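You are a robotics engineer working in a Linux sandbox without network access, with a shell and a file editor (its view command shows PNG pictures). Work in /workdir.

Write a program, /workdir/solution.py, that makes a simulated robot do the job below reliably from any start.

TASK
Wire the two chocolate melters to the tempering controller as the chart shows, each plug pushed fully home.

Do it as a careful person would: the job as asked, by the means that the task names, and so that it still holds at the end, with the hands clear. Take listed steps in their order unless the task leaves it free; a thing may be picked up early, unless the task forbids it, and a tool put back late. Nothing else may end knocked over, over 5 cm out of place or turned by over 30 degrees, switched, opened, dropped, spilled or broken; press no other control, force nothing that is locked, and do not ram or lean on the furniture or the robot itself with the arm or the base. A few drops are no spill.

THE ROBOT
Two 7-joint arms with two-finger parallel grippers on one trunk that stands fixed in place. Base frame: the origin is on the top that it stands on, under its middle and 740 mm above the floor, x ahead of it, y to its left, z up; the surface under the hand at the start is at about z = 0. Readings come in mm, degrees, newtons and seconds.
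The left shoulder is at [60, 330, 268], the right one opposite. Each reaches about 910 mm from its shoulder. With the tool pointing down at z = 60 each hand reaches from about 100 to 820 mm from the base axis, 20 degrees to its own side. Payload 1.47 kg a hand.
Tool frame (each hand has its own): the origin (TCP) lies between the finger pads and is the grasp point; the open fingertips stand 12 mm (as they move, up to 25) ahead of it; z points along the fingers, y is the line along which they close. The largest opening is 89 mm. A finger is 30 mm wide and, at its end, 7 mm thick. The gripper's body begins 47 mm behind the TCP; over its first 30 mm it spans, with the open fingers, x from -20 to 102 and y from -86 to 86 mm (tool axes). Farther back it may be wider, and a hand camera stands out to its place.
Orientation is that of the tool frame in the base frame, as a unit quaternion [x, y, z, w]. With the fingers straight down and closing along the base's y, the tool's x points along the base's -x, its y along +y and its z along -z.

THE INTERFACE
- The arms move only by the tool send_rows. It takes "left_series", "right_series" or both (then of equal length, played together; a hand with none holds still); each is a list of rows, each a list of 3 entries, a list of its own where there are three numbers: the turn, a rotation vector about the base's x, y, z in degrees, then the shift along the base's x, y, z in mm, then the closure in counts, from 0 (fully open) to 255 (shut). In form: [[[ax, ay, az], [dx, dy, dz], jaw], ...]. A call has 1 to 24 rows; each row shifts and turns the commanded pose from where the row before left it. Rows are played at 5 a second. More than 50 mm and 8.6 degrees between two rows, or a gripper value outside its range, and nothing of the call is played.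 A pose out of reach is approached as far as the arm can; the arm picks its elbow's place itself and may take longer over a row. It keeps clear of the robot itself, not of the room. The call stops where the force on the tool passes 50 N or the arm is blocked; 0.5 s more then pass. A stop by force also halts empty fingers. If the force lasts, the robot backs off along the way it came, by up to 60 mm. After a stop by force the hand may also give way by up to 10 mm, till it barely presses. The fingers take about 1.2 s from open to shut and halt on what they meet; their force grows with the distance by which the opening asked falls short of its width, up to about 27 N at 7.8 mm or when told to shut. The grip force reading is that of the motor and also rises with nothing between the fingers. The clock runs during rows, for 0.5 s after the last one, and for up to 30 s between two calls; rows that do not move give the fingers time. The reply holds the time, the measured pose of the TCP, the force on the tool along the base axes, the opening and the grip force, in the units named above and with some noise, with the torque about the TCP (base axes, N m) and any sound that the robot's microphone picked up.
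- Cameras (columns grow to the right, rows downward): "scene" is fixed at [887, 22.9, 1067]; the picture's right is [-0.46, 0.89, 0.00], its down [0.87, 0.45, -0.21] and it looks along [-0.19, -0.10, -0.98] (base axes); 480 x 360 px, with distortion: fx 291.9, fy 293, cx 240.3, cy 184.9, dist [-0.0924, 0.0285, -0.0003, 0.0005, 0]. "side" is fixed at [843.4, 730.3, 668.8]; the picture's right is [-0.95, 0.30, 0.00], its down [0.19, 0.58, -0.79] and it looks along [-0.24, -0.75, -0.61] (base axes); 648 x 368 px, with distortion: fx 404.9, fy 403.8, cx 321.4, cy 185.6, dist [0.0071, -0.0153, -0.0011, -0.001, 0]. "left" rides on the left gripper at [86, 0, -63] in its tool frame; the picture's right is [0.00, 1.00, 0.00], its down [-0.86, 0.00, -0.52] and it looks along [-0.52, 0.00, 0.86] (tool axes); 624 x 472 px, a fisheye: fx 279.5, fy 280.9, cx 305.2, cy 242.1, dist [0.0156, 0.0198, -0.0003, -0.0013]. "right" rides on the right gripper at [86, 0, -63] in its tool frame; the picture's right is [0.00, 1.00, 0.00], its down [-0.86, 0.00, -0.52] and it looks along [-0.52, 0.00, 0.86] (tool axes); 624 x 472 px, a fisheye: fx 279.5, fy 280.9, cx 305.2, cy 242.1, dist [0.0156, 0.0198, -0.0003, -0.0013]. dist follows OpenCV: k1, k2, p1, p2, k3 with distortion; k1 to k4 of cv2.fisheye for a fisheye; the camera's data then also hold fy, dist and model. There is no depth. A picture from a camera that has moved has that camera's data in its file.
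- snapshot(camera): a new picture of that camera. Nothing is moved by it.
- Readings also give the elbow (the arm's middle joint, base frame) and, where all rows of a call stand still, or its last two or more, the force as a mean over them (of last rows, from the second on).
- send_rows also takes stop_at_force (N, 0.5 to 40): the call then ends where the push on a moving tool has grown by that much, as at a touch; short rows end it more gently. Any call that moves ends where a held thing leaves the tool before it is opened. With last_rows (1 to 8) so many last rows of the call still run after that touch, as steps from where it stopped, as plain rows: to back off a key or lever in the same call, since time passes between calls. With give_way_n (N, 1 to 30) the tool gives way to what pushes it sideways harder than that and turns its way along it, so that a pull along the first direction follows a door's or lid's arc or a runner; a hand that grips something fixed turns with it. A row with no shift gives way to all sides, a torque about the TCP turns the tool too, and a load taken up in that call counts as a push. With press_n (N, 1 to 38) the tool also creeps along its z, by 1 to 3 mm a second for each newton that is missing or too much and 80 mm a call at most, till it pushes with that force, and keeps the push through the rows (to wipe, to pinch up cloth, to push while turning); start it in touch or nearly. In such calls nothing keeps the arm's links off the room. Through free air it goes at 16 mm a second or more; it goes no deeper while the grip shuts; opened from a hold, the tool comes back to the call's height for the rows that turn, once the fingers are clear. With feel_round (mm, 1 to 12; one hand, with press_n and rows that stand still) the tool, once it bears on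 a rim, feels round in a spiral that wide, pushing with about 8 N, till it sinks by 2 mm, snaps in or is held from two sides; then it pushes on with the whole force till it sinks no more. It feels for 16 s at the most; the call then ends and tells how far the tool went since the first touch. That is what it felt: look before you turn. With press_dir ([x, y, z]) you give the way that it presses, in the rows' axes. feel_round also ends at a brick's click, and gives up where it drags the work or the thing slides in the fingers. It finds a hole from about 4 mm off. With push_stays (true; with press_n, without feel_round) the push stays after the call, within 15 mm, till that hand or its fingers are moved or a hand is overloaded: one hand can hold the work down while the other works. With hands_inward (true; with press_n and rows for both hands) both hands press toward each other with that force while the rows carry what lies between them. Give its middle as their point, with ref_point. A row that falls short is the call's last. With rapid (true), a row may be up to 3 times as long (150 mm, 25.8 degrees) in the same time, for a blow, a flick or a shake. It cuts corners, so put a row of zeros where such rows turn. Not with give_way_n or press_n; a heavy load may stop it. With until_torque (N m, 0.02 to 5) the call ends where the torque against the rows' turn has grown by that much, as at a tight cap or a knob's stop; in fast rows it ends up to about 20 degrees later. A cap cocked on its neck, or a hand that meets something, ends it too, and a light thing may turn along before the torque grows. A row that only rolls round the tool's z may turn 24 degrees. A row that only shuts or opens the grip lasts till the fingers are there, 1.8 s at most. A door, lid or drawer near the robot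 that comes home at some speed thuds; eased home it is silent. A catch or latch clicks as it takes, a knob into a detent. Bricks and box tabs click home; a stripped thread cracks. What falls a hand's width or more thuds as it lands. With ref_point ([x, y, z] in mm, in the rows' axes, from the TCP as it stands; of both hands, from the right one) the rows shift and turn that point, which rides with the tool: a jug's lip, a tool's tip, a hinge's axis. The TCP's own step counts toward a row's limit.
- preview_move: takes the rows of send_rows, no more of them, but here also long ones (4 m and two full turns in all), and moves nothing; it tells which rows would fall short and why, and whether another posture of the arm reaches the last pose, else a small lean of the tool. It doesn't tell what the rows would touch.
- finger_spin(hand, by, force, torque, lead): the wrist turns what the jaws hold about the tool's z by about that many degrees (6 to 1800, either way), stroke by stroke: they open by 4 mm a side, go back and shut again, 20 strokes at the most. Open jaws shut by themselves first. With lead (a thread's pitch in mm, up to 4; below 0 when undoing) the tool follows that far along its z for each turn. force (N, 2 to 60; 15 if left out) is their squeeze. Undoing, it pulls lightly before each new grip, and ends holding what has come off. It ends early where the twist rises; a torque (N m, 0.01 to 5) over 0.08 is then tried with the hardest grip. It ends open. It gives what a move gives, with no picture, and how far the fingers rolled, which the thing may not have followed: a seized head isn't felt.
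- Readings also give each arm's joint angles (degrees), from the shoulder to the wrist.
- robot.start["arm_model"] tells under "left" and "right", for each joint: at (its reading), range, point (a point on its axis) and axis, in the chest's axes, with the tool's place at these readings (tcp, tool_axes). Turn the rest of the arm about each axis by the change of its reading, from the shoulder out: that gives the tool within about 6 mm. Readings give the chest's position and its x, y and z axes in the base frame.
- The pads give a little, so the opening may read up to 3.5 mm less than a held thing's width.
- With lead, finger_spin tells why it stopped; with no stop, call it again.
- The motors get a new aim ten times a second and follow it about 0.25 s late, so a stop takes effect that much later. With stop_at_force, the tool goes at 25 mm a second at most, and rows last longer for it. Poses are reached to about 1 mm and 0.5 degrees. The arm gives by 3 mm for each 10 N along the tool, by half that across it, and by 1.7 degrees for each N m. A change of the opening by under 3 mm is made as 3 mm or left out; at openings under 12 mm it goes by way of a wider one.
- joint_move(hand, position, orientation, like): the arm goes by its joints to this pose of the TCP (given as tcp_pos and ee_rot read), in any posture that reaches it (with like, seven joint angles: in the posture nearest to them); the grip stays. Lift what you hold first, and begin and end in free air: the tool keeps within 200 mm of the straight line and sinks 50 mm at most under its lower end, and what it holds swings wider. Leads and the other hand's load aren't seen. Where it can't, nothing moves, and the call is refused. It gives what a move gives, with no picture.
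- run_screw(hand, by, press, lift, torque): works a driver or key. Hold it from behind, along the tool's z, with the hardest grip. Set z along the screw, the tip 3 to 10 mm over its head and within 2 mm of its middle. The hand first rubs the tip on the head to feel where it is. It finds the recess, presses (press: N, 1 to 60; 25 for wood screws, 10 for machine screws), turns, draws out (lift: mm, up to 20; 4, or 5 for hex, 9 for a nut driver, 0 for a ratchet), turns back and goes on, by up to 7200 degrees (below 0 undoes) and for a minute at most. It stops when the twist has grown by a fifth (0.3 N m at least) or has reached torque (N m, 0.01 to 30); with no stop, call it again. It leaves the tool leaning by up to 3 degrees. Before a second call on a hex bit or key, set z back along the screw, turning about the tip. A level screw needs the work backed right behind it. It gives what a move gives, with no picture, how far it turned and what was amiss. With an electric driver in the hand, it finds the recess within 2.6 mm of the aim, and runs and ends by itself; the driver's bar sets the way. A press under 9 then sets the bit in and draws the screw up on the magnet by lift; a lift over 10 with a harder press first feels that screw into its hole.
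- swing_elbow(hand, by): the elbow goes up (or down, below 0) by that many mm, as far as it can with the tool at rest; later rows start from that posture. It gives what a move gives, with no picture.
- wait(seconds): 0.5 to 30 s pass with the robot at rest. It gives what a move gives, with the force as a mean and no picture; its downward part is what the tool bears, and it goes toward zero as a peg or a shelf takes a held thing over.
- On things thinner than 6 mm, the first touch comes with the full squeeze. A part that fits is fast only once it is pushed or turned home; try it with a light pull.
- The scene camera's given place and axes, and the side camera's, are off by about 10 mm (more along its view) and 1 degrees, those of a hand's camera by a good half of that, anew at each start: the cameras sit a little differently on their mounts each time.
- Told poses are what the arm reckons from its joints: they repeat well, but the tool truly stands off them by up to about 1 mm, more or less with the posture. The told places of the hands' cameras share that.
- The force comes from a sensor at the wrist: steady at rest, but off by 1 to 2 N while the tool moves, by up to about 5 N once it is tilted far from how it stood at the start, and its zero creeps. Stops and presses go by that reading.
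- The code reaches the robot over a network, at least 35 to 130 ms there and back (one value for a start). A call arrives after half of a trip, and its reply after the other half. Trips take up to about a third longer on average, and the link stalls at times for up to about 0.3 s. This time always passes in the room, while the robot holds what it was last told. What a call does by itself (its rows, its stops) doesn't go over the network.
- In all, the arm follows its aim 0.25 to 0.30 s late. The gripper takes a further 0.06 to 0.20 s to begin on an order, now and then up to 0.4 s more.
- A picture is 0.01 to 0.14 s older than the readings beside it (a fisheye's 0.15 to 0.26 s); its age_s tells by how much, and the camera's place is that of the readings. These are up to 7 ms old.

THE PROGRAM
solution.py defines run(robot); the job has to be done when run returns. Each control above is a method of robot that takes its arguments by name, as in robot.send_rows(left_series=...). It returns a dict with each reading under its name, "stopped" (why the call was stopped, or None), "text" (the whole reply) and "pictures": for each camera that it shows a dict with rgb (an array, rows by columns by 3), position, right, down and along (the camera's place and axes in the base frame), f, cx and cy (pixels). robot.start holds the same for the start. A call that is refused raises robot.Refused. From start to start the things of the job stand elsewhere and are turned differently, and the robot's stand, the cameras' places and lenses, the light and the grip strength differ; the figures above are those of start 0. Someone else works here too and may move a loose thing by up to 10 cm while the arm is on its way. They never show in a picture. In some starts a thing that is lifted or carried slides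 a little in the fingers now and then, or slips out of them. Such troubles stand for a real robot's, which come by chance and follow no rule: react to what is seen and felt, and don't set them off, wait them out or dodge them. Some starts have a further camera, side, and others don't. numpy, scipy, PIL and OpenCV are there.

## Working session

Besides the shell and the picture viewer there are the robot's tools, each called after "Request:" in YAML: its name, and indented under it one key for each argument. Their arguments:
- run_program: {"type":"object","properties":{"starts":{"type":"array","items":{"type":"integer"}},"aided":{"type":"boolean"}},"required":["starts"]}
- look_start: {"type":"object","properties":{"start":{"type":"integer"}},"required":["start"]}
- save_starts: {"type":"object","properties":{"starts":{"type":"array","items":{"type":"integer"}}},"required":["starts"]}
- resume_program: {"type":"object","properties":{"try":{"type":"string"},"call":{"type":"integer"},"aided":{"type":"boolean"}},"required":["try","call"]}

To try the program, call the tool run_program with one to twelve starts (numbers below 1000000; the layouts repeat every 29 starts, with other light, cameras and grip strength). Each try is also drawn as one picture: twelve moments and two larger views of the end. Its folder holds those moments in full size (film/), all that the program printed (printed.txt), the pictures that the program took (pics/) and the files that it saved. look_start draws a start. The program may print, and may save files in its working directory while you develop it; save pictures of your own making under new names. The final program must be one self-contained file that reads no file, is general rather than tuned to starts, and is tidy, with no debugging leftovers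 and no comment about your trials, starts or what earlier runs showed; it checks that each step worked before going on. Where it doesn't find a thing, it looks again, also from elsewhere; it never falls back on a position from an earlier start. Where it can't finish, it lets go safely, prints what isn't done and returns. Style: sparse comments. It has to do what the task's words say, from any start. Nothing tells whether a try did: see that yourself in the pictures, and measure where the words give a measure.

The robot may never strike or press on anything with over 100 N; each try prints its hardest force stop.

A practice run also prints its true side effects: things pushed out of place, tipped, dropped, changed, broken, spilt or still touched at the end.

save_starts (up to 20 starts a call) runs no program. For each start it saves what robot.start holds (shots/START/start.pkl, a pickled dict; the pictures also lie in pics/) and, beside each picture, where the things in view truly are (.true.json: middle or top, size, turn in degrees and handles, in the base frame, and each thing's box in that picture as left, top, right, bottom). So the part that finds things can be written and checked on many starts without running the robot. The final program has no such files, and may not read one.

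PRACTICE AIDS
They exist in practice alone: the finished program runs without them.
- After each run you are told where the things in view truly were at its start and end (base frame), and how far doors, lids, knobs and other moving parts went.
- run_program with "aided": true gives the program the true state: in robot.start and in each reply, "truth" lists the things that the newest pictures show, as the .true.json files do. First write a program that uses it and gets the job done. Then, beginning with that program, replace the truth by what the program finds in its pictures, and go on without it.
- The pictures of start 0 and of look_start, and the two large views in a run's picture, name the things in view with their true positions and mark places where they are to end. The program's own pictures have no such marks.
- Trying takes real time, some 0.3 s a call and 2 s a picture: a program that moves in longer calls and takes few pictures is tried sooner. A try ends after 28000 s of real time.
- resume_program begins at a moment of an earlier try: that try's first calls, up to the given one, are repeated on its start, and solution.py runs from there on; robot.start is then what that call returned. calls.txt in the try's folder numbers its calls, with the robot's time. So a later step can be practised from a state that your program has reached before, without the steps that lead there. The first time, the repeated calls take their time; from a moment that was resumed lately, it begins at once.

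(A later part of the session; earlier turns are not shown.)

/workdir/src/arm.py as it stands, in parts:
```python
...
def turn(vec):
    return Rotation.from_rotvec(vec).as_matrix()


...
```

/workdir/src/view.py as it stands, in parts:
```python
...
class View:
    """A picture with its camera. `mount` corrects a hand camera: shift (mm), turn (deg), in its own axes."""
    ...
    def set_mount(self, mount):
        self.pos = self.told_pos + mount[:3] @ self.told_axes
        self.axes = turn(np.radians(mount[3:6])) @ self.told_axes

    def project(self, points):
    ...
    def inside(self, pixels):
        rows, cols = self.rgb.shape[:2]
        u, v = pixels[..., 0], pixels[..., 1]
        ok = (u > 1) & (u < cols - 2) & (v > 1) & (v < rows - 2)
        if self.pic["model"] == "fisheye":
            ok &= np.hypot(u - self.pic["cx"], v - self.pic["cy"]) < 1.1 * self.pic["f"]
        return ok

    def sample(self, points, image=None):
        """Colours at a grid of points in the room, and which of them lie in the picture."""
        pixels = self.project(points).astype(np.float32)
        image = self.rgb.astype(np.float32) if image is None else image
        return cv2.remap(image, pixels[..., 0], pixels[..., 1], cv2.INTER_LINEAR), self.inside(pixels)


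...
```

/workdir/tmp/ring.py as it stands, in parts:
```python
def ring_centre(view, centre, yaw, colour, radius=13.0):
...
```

Request:
run_program:
  starts: [3,20,21,24,25,28]
  aided: true

```text
start 3: the program ran to its end; ended at 75 s after 68 calls; force stops 0; side effects: none; picture: runs/011_start3/film.png
truly, at the start (base frame, mm): red heater lead middle [748.0, -90.0, 4.0]; red plug middle [643.0, -176.0, 8.0], turned 97.0 degrees; red plug middle [624.0, -27.0, 8.0], turned 96.0 degrees; yellow probe lead middle [706.0, 269.0, 2.0]; yellow plug middle [654.0, 140.0, 6.0], turned 125.0 degrees; yellow plug middle [567.0, 262.0, 6.0], turned 125.0 degrees; red heater lead middle [743.0, -440.0, 3.0]; red plug middle [652.0, -542.0, 8.0], turned 105.0 degrees; red plug middle [613.0, -397.0, 8.0], turned 105.0 degrees; yellow probe lead middle [781.0, 2.0, 2.0]; yellow plug middle [658.0, -62.0, 6.0], turned 85.0 degrees; yellow plug middle [671.0, 87.0, 6.0], turned 85.0 degrees; wiring chart middle [279.0, -163.0, 190.0], turned 86.0 degrees; tempering controller middle [476.0, -124.0, 52.0], turned 95.0 degrees; brown melter middle [474.0, -355.0, 65.0], turned 85.0 degrees; cream melter middle [470.0, 110.0, 65.0], turned 90.0 degrees
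truly, at the end (base frame, mm): red heater lead middle [748.0, -90.0, 4.0]; red plug middle [643.0, -176.0, 8.0], turned 97.0 degrees; red plug middle [624.0, -27.0, 8.0], turned 96.0 degrees; yellow probe lead middle [706.0, 269.0, 2.0]; yellow plug middle [654.0, 140.0, 6.0], turned 125.0 degrees; yellow plug middle [567.0, 262.0, 6.0], turned 125.0 degrees; red heater lead middle [743.0, -440.0, 3.0]; red plug middle [652.0, -542.0, 8.0], turned 105.0 degrees; red plug middle [613.0, -397.0, 8.0], turned 105.0 degrees; yellow probe lead middle [781.0, 2.0, 2.0]; yellow plug middle [658.0, -62.0, 6.0], turned 85.0 degrees; yellow plug middle [671.0, 87.0, 6.0], turned 85.0 degrees; brown melter middle [474.0, -355.0, 65.0], turned 85.0 degrees; tempering controller middle [476.0, -124.0, 52.0], turned 95.0 degrees; cream melter middle [470.0, 110.0, 65.0], turned 90.0 degrees; wiring chart middle [279.0, -163.0, 190.0], turned 86.0 degrees
   way left 2 0 -4
   way right 2 0 0
   way left 2 0 51
   way right 2 0 0
   way right 2 0 0
the left arm has no room at [676.   6. 230.]
   way left 2 0 14
   way left 2 0 4
   way left 2 0 0
   way left 2 0 0
   way left 2 0 17
   way left 4 1 0
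   way left 2 0 0
   way right 2 0 0
   way right 2 0 0
   way right 4 1 -3
the right arm has no room at [ 616. -254.  100.]
   way right 2 0 0
   way right 2 0 0
   way right 4 4 -3

start 20: the program ran to its end; ended at 73 s after 63 calls; force stops 0; side effects: none; picture: runs/011_start20/film.png
truly, at the start (base frame, mm): red heater lead middle [784.0, -134.0, 3.0]; red plug middle [669.0, -208.0, 8.0], turned 90.0 degrees; red plug middle [670.0, -58.0, 8.0], turned 90.0 degrees; yellow probe lead middle [831.0, 330.0, 2.0]; yellow plug middle [784.0, 199.0, 6.0], turned 128.0 degrees; yellow plug middle [692.0, 317.0, 6.0], turned 128.0 degrees; red heater lead middle [763.0, -343.0, 3.0]; red plug middle [649.0, -421.0, 8.0], turned 91.0 degrees; red plug middle [646.0, -271.0, 8.0], turned 91.0 degrees; yellow probe lead middle [813.0, 34.0, 2.0]; yellow plug middle [683.0, -17.0, 6.0], turned 79.0 degrees; yellow plug middle [712.0, 130.0, 6.0], turned 79.0 degrees; wiring chart middle [174.0, 5.0, 190.0], turned 127.0 degrees; brown melter middle [504.0, -252.0, 65.0], turned 73.0 degrees; tempering controller middle [485.0, -21.0, 52.0], turned 91.0 degrees
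truly, at the end (base frame, mm): red heater lead middle [784.0, -134.0, 3.0]; red plug middle [669.0, -208.0, 8.0], turned 90.0 degrees; red plug middle [670.0, -58.0, 8.0], turned 90.0 degrees; yellow probe lead middle [831.0, 330.0, 2.0]; yellow plug middle [784.0, 199.0, 6.0], turned 128.0 degrees; yellow plug middle [692.0, 317.0, 6.0], turned 128.0 degrees; red heater lead middle [763.0, -343.0, 3.0]; red plug middle [649.0, -421.0, 8.0], turned 91.0 degrees; red plug middle [646.0, -271.0, 8.0], turned 91.0 degrees; yellow probe lead middle [813.0, 34.0, 2.0]; yellow plug middle [683.0, -17.0, 6.0], turned 79.0 degrees; yellow plug middle [712.0, 130.0, 6.0], turned 79.0 degrees; brown melter middle [504.0, -252.0, 65.0], turned 73.0 degrees; cream melter middle [485.0, 204.0, 65.0], turned 88.0 degrees; tempering controller middle [485.0, -21.0, 52.0], turned 91.0 degrees
   way left 2 0 0
   way right 2 0 0
   way left 3 8 -5
   way right 2 0 21
   way right 2 0 24
   way left 2 0 -5
   way left 3 599 -9
   way left 2 0 -2
   way left 2 0 0
the left arm has no room at [790. 204. 110.]
   way left 2 0 0
the left arm has no room at [691. -19. 110.]
   way left 2 0 14
   way right 2 0 9
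   way right 2 0 0
   way right 3 3 -1
   way right 2 0 0
   way right 2 0 -4
   way right 2 0 -2
   way right 2 0 0

start 21: the program ran to its end; ended at 79 s after 70 calls; force stops 0; side effects: none; picture: runs/011_start21/film.png
truly, at the start (base frame, mm): red heater lead middle [764.0, -135.0, 3.0]; red plug middle [679.0, -243.0, 8.0], turned 109.0 degrees; red plug middle [631.0, -101.0, 8.0], turned 109.0 degrees; yellow probe lead middle [807.0, 212.0, 3.0]; yellow plug middle [674.0, 171.0, 6.0], turned 73.0 degrees; yellow plug middle [714.0, 316.0, 6.0], turned 73.0 degrees; red heater lead middle [842.0, -403.0, 3.0]; red plug middle [709.0, -435.0, 8.0], turned 70.0 degrees; red plug middle [759.0, -294.0, 8.0], turned 70.0 degrees; yellow probe lead middle [756.0, 96.0, 2.0]; yellow plug middle [703.0, -32.0, 6.0], turned 125.0 degrees; yellow plug middle [617.0, 90.0, 6.0], turned 125.0 degrees; wiring chart middle [280.0, 2.0, 190.0], turned 90.0 degrees; cream melter middle [470.0, 160.0, 65.0], turned 90.0 degrees; tempering controller middle [483.0, -72.0, 52.0], turned 85.0 degrees
truly, at the end (base frame, mm): red heater lead middle [764.0, -135.0, 3.0]; red plug middle [679.0, -243.0, 8.0], turned 109.0 degrees; red plug middle [631.0, -101.0, 8.0], turned 109.0 degrees; yellow probe lead middle [807.0, 212.0, 3.0]; yellow plug middle [674.0, 171.0, 6.0], turned 73.0 degrees; yellow plug middle [714.0, 316.0, 6.0], turned 73.0 degrees; red heater lead middle [842.0, -403.0, 3.0]; red plug middle [709.0, -435.0, 8.0], turned 70.0 degrees; red plug middle [759.0, -294.0, 8.0], turned 70.0 degrees; yellow probe lead middle [756.0, 96.0, 2.0]; yellow plug middle [703.0, -32.0, 6.0], turned 125.0 degrees; yellow plug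 middle [617.0, 90.0, 6.0], turned 125.0 degrees; brown melter middle [510.0, -306.0, 65.0], turned 89.0 degrees; cream melter middle [470.0, 160.0, 65.0], turned 90.0 degrees; tempering controller middle [483.0, -72.0, 52.0], turned 85.0 degrees
   way left 2 0 0
   way right 2 0 0
   way left 2 0 16
   way right 2 0 16
   way right 2 0 18
   way left 3 9 -5
   way left 2 0 -3
   way left 2 0 0
   way left 2 0 -2
   way left 2 0 -2
   way left 4 75 -4
the left arm has no room at [710. -27. 110.]
   way left 2 0 0
   way right 2 0 7
   way right 2 0 0
   way right 2 0 0
   way right 2 0 0
   way right 2 0 0
   way right 2 0 -2
   way right 4 69 -4

start 24: the program crashed; ended at 22 s after 17 calls; force stops 0; side effects: none; picture: runs/011_start24/film.png
truly, at the start (base frame, mm): red heater lead middle [747.0, -161.0, 3.0]; red plug middle [621.0, -215.0, 8.0], turned 80.0 degrees; red plug middle [647.0, -67.0, 8.0], turned 80.0 degrees; yellow probe lead middle [723.0, 313.0, 2.0]; yellow plug middle [619.0, 220.0, 6.0], turned 99.0 degrees; yellow plug middle [595.0, 368.0, 6.0], turned 99.0 degrees; red heater lead middle [683.0, -348.0, 3.0]; red plug middle [558.0, -405.0, 8.0], turned 81.0 degrees; red plug middle [581.0, -257.0, 8.0], turned 81.0 degrees; yellow probe lead middle [716.0, 42.0, 2.0]; yellow plug middle [583.0, 0.0, 6.0], turned 75.0 degrees; yellow plug middle [622.0, 145.0, 6.0], turned 75.0 degrees; wiring chart middle [235.0, -125.0, 190.0], turned 88.0 degrees; brown melter middle [425.0, -262.0, 65.0], turned 86.0 degrees; cream melter middle [435.0, 218.0, 65.0], turned 81.0 degrees; tempering controller middle [449.0, -27.0, 52.0], turned 85.0 degrees
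truly, at the end (base frame, mm): red heater lead middle [747.0, -161.0, 3.0]; red plug middle [621.0, -215.0, 8.0], turned 80.0 degrees; red plug middle [647.0, -67.0, 8.0], turned 80.0 degrees; yellow probe lead middle [723.0, 313.0, 2.0]; yellow plug middle [619.0, 220.0, 6.0], turned 99.0 degrees; yellow plug middle [595.0, 368.0, 6.0], turned 99.0 degrees; red heater lead middle [683.0, -348.0, 3.0]; red plug middle [558.0, -405.0, 8.0], turned 81.0 degrees; red plug middle [581.0, -257.0, 8.0], turned 81.0 degrees; yellow probe lead middle [716.0, 42.0, 2.0]; yellow plug middle [583.0, 0.0, 6.0], turned 75.0 degrees; yellow plug middle [622.0, 145.0, 6.0], turned 75.0 degrees; cream melter middle [435.0, 218.0, 65.0], turned 81.0 degrees; brown melter middle [425.0, -262.0, 65.0], turned 86.0 degrees; wiring chart middle [235.0, -125.0, 190.0], turned 88.0 degrees; tempering controller middle [449.0, -27.0, 52.0], turned 85.0 degrees
   way left 2 0 0
   way right 2 0 0
   way left 2 0 51
Traceback (most recent call last):
  File "solution.py", line 343, in run
    s=-h.arm.inward; h.reach([640,s*270,250],tool_down(0)); look(h,'survey')
                     ~~~~~~~^^^^^^^^^^^^^^^^^^^^^^^^^^^^^^
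  File "solution.py", line 302, in reach
    raise Trouble("the %s arm has no room at %s" % (self.side, np.round(p)))
<run_path>.Trouble: the right arm has no room at [ 640. -270.  250.]

start 25: the program ran to its end; ended at 86 s after 76 calls; force stops 0; side effects: none; picture: runs/011_start25/film.png
truly, at the start (base frame, mm): red heater lead middle [680.0, 60.0, 4.0]; red plug middle [553.0, 8.0, 8.0], turned 79.0 degrees; red plug middle [581.0, 156.0, 8.0], turned 79.0 degrees; yellow probe lead middle [706.0, 414.0, 2.0]; yellow plug middle [591.0, 336.0, 6.0], turned 92.0 degrees; yellow plug middle [586.0, 485.0, 6.0], turned 92.0 degrees; red heater lead middle [787.0, -53.0, 3.0]; red plug middle [741.0, -182.0, 8.0], turned 128.0 degrees; red plug middle [650.0, -63.0, 8.0], turned 128.0 degrees; yellow probe lead middle [716.0, 138.0, 2.0]; yellow plug middle [599.0, 62.0, 6.0], turned 91.0 degrees; yellow plug middle [597.0, 212.0, 6.0], turned 91.0 degrees; wiring chart middle [242.0, 27.0, 190.0], turned 92.0 degrees; brown melter middle [429.0, -156.0, 65.0], turned 98.0 degrees; cream melter middle [442.0, 321.0, 65.0], turned 77.0 degrees; tempering controller middle [430.0, 75.0, 52.0], turned 90.0 degrees
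truly, at the end (base frame, mm): red heater lead middle [680.0, 60.0, 4.0]; red plug middle [553.0, 8.0, 8.0], turned 79.0 degrees; red plug middle [581.0, 156.0, 8.0], turned 79.0 degrees; yellow probe lead middle [706.0, 414.0, 2.0]; yellow plug middle [591.0, 336.0, 6.0], turned 92.0 degrees; yellow plug middle [586.0, 485.0, 6.0], turned 92.0 degrees; red heater lead middle [787.0, -53.0, 3.0]; red plug middle [741.0, -182.0, 8.0], turned 128.0 degrees; red plug middle [650.0, -63.0, 8.0], turned 128.0 degrees; yellow probe lead middle [716.0, 138.0, 2.0]; yellow plug middle [599.0, 62.0, 6.0], turned 91.0 degrees; yellow plug middle [597.0, 212.0, 6.0], turned 91.0 degrees; brown melter middle [429.0, -156.0, 65.0], turned 98.0 degrees; tempering controller middle [430.0, 75.0, 52.0], turned 90.0 degrees; cream melter middle [442.0, 321.0, 65.0], turned 77.0 degrees; wiring chart middle [242.0, 27.0, 190.0], turned 92.0 degrees
   way left 2 0 0
   way right 2 0 0
   way left 2 0 21
   way right 2 0 19
   way right 2 0 23
   way left 2 0 46
   way left 2 0 0
   way left 2 0 0
   way left 2 0 0
   way left 2 0 0
   way left 2 0 0
   way left 4 1 0
   way left 2 0 28
   way right 2 0 0
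   way right 2 0 1
   way right 2 0 5
   way right 2 0 0
   way right 2 0 0
   way right 4 105 -4
   way right 3 378 -4

start 28: the program ran to its end; ended at 78 s after 69 calls; force stops 0; side effects: none; picture: runs/011_start28/film.png
truly, at the start (base frame, mm): red heater lead middle [735.0, -136.0, 6.0]; red plug middle [623.0, -219.0, 8.0], turned 93.0 degrees; red plug middle [618.0, -69.0, 8.0], turned 94.0 degrees; yellow probe lead middle [759.0, 244.0, 2.0]; yellow plug middle [628.0, 198.0, 6.0], turned 77.0 degrees; yellow plug middle [662.0, 344.0, 6.0], turned 77.0 degrees; red heater lead middle [742.0, -134.0, 4.0]; red plug middle [709.0, -267.0, 8.0], turned 136.0 degrees; red plug middle [608.0, -160.0, 7.0], turned 132.0 degrees; yellow probe lead middle [717.0, -22.0, 2.0]; yellow plug middle [578.0, -22.0, 6.0], turned 58.0 degrees; yellow plug middle [658.0, 104.0, 6.0], turned 58.0 degrees; cream melter middle [431.0, 207.0, 65.0], turned 96.0 degrees; wiring chart middle [251.0, -38.0, 190.0], turned 90.0 degrees; tempering controller middle [420.0, -27.0, 52.0], turned 91.0 degrees; brown melter middle [435.0, -263.0, 65.0], turned 92.0 degrees
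truly, at the end (base frame, mm): red heater lead middle [735.0, -136.0, 6.0]; red plug middle [623.0, -219.0, 8.0], turned 93.0 degrees; red plug middle [618.0, -69.0, 8.0], turned 94.0 degrees; yellow probe lead middle [759.0, 244.0, 2.0]; yellow plug middle [628.0, 198.0, 6.0], turned 77.0 degrees; yellow plug middle [662.0, 344.0, 6.0], turned 77.0 degrees; red heater lead middle [742.0, -134.0, 4.0]; red plug middle [709.0, -267.0, 8.0], turned 136.0 degrees; red plug middle [608.0, -160.0, 7.0], turned 132.0 degrees; yellow probe lead middle [717.0, -22.0, 2.0]; yellow plug middle [578.0, -22.0, 6.0], turned 58.0 degrees; yellow plug middle [658.0, 104.0, 6.0], turned 58.0 degrees; brown melter middle [435.0, -263.0, 65.0], turned 92.0 degrees; cream melter middle [431.0, 207.0, 65.0], turned 96.0 degrees; tempering controller middle [420.0, -27.0, 52.0], turned 91.0 degrees
   way left 2 0 0
   way right 2 0 0
   way left 2 0 22
   way right 2 0 0
   way right 2 0 0
   way left 2 0 3
   way left 2 0 0
   way left 3 2 0
   way left 2 0 0
   way left 2 0 0
   way left 2 0 1
   way left 2 0 -3
   way left 2 0 0
   way right 2 0 0
   way right 2 0 0
   way right 2 0 0
   way right 2 0 0
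   way right 2 0 0
   way right 2 0 9
   way right 2 0 11
```

```bash
cd /workdir && cat > dev/data.py <<'E'
import pickle,cv2,numpy as np,glob
def load(run):
    d=pickle.load(open(f'/workdir/runs/{run}/log.pkl','rb'))
    for e in d['log']: e['pic']['rgb']=cv2.imdecode(e['pic']['rgb'],1)
    return d
def save(ims,cols,scale=1.0,out='/workdir/tmp/m.png'):
    ims=[cv2.resize(np.clip(i,0,255).astype(np.uint8),None,fx=scale,fy=scale,interpolation=cv2.INTER_CUBIC if scale>1 else cv2.INTER_AREA) for i in ims]
    ims=[np.dstack([i]*3) if i.ndim==2 else i for i in ims]
    h=max(i.shape[0] for i in ims); w=max(i.shape[1] for i in ims); M=np.zeros(((len(ims)+cols-1)//cols*h,cols*w,3),np.uint8)
    for k,i in enumerate(ims): M[k//cols*h:k//cols*h+i.shape[0],k%cols*w:k%cols*w+i.shape[1]]=i
    cv2.imwrite(out,M[...,::-1])
E
rm -f tmp/m.png; python3 - <<'E'
import sys; sys.path.insert(0,'/workdir/dev')
from data import *
ims=[]
for n in (3,20,21,25,28):
    d=load(f'011_start{n}'); ims+=[e['pic']['rgb'] for e in d['log'][:4]]
save(ims,4,0.75)
E
```

```text
(no output)
```

View /workdir/tmp/m.png

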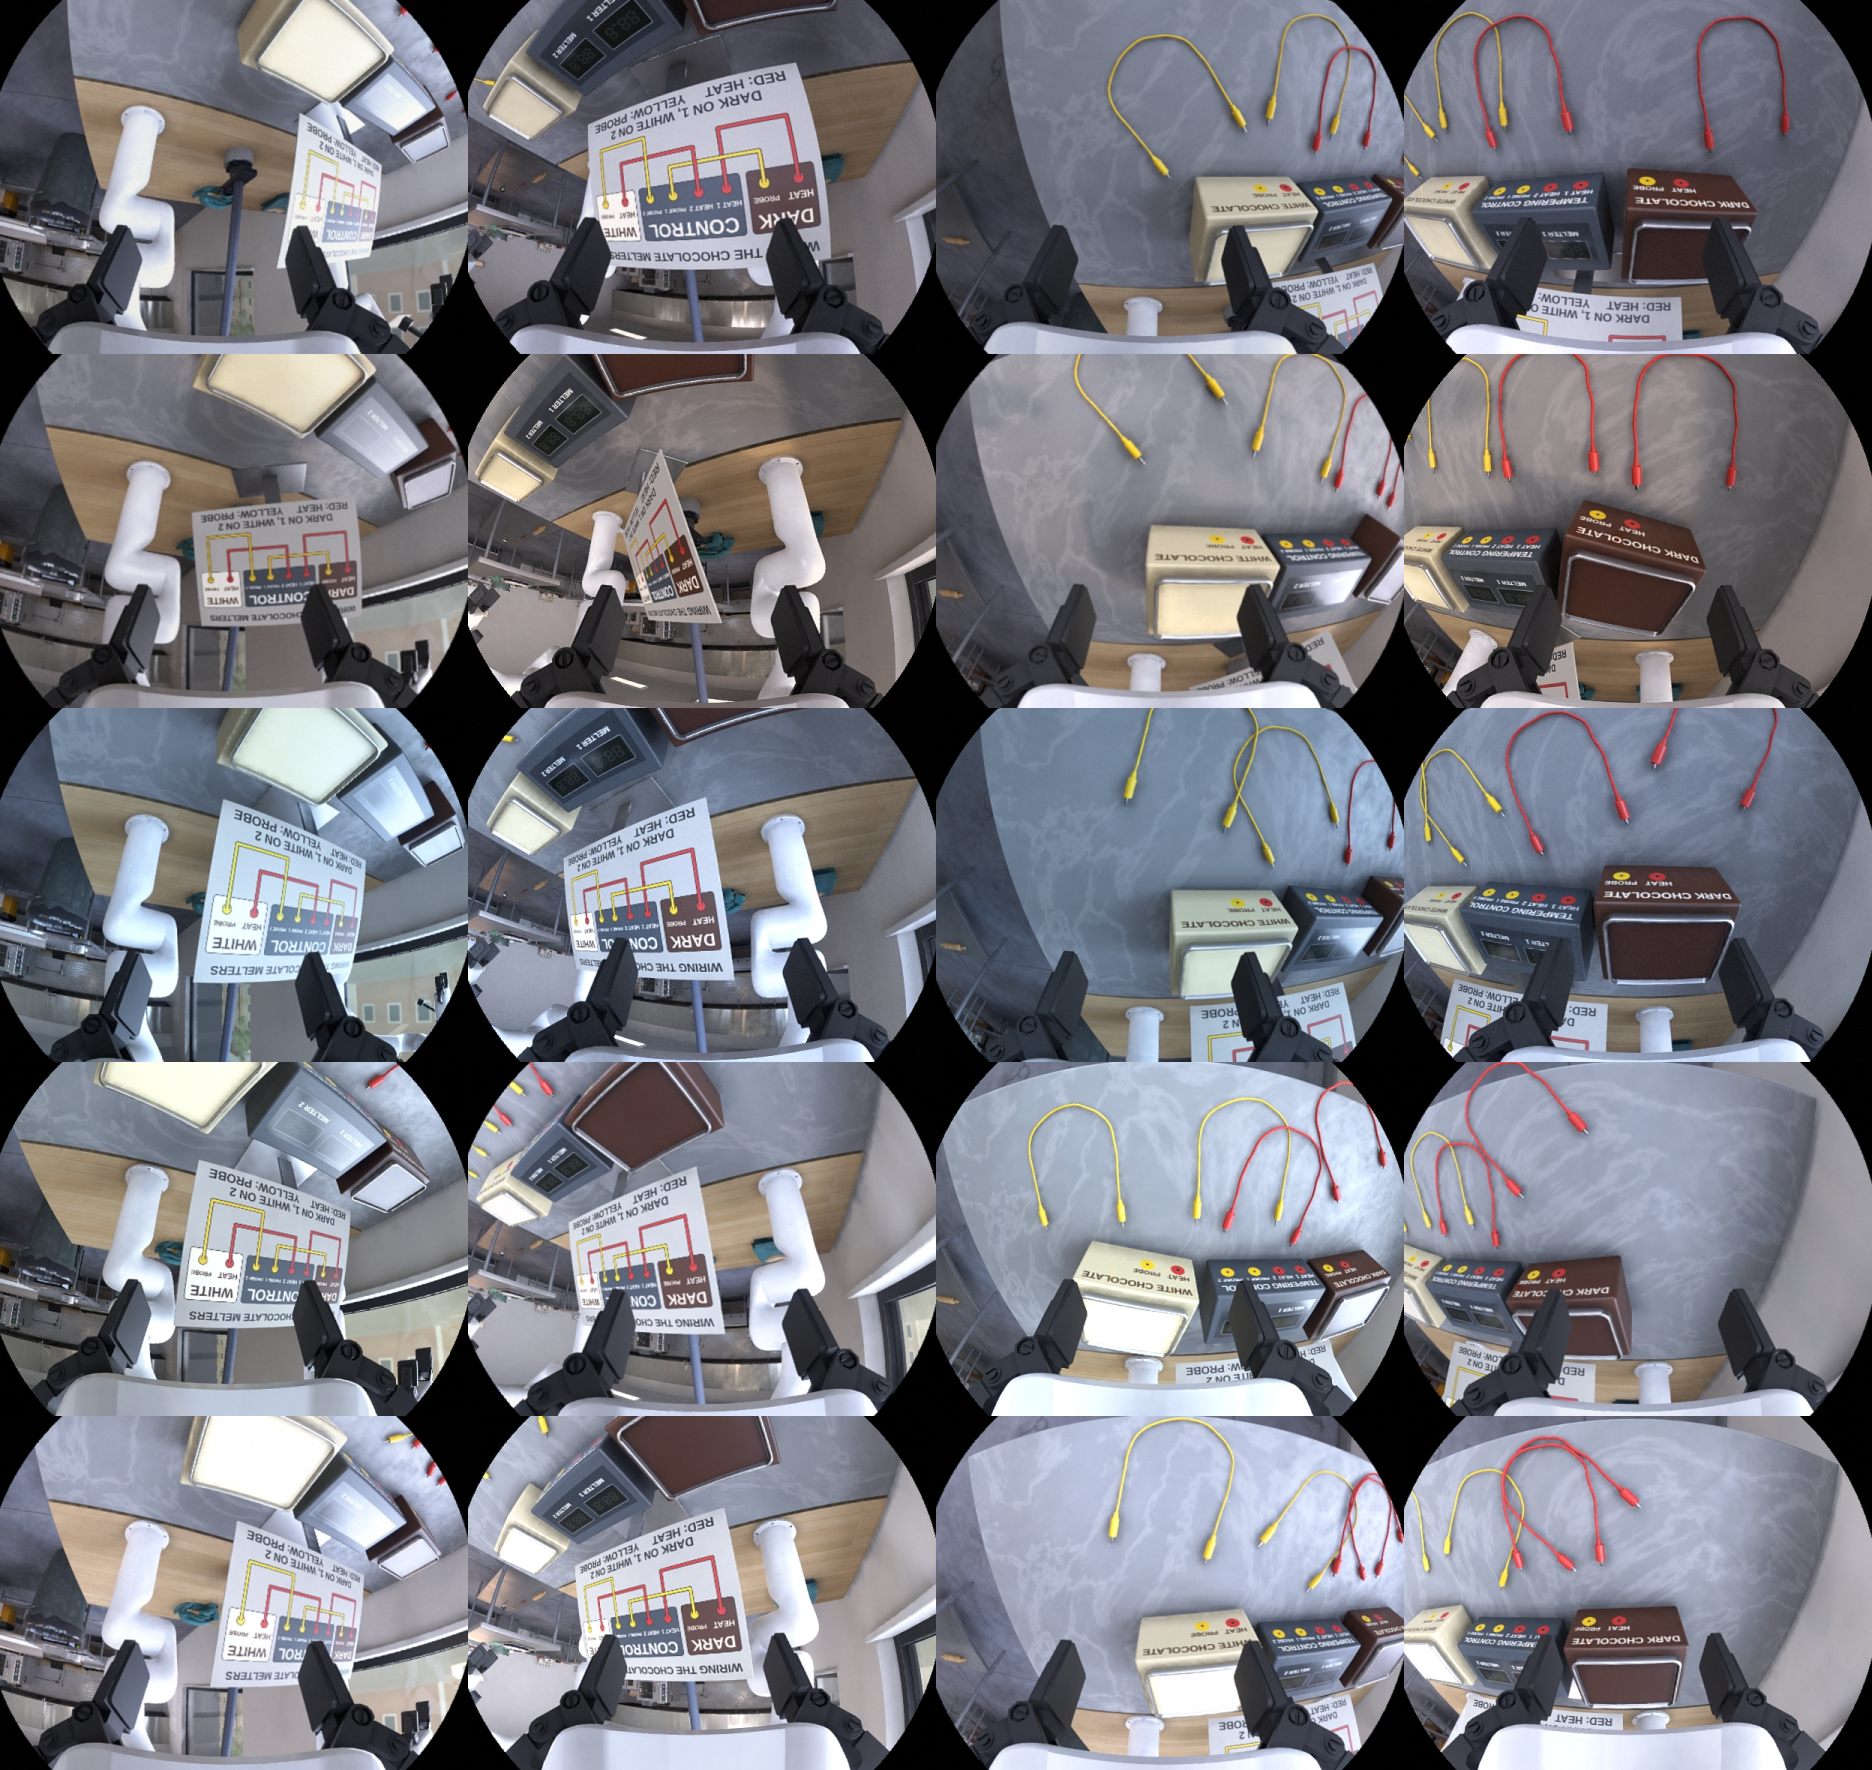

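```bash
cd /workdir && cat > dev/env.py <<'E'
import sys; sys.path.insert(0,'/workdir/dev')
from data import *
import layouts as L, time, os
for _n in ('head','arm','view','see'):
    if os.path.exists(f'/workdir/src/{_n}.py'): exec(open(f'/workdir/src/{_n}.py').read())
np.set_printoptions(precision=1,suppress=True,linewidth=200)
def Rz(y): return turn([0,0,np.radians(y)])
def yawof(t): return t['yaw']%180-90
def one(T,k): return [t for t in T if k in t['name']][0]
def true_rings(T):
    out=[]
    for key,offs,dep,cols in(('brown',(13,65),80,'ry'),('controller',(-78,-26,26,78),70,'rryy'),('cream',(-65,-13),80,'ry')):
        t=one(T,key)
        out+=[(np.array([*t['centre'][:2],0.])+Rz(yawof(t))@[dep,o,45],yawof(t),{'r':'red','y':'yellow'}[c]) for o,c in zip(offs,cols)]
    return out
E
cat > tmp/c.py <<'E'
exec(open('/workdir/dev/env.py').read()); exec(open('/workdir/tmp/ring.py').read())
ims=[]; M={}
for n in (3,20,21,25,28):
    d=load(f'011_start{n}'); T=d['T']
    for side in('left','right'):
        V=[View(e['pic']) for e in d['log'] if e['side']==side and e['tag']!='chart']; m=np.zeros(6)
        for it in range(3):
            obs=[]
            for v in V:
                v.set_mount(m)
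                for c,y,col in true_rings(T):
                    if not v.inside(v.project(c)) or np.linalg.norm(c-v.pos)>380: continue
                    r=ring_centre(v,c,y,col,12.15)
                    if r is not None and abs(r[1]-12.15)<1.2: obs.append((v,c,v.project(r[0])))
            def res(x):
                for v in V: v.set_mount(x)
                return np.concatenate([v.project(c)-u for v,c,u in obs]+[x/[30,30,30,3,3,3]])
            f=least_squares(res,m,loss='soft_l1'); m=f.x
        print(n,side,len(obs),np.round(m,2).tolist(),np.sqrt(np.mean(f.fun**2)).round(2)); M[n,side]=m
    ch=one(T,'chart'); c=np.array([*ch['centre'][:2],0.])
    for e in d['log'][:2]:
        v=View(e['pic'],M[n,e['side']]); u,w=np.meshgrid(np.arange(-20,440),np.arange(-20,330))
        P=c+np.stack([-63+w*np.sin(np.radians(20)),u-210,379-w*np.cos(np.radians(20))],-1)@Rz(yawof(ch)).T
        im=v.sample(P)[0]
        for a in (37,88,142,187,231,274,330,379): cv2.circle(im,(a+20,146),2,(0,255,0),-1)
        cv2.rectangle(im,(20,20),(440,320),(0,255,0),1); ims.append(im)
save(ims,4); pickle.dump(M,open('/workdir/tmp/mounts.pkl','wb'))
E
rm -f tmp/m.png; python3 tmp/c.py
```

```text
3 left 0 [0.0, 0.0, 0.0, 0.0, 0.0, 0.0] 0.0
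3 right 31 [5.21, 6.48, 2.81, -0.1, -0.26, -0.0] 0.34
20 left 25 [-1.89, -3.56, -7.83, -0.37, -0.4, 0.21] 0.36
20 right 40 [-0.13, -3.14, -3.07, 0.91, 0.8, 0.03] 0.64
21 left 0 [0.0, 0.0, 0.0, 0.0, 0.0, 0.0] 0.0
21 right 0 [0.0, 0.0, 0.0, 0.0, 0.0, 0.0] 0.0
25 left 0 [0.0, 0.0, 0.0, 0.0, 0.0, 0.0] 0.0
25 right 40 [-7.44, 1.69, -1.99, -0.5, 0.21, 0.34] 0.62
28 left 37 [3.39, 2.36, -0.32, -0.5, -0.17, 0.24] 0.53
28 right 0 [0.0, 0.0, 0.0, 0.0, 0.0, 0.0] 0.0
```

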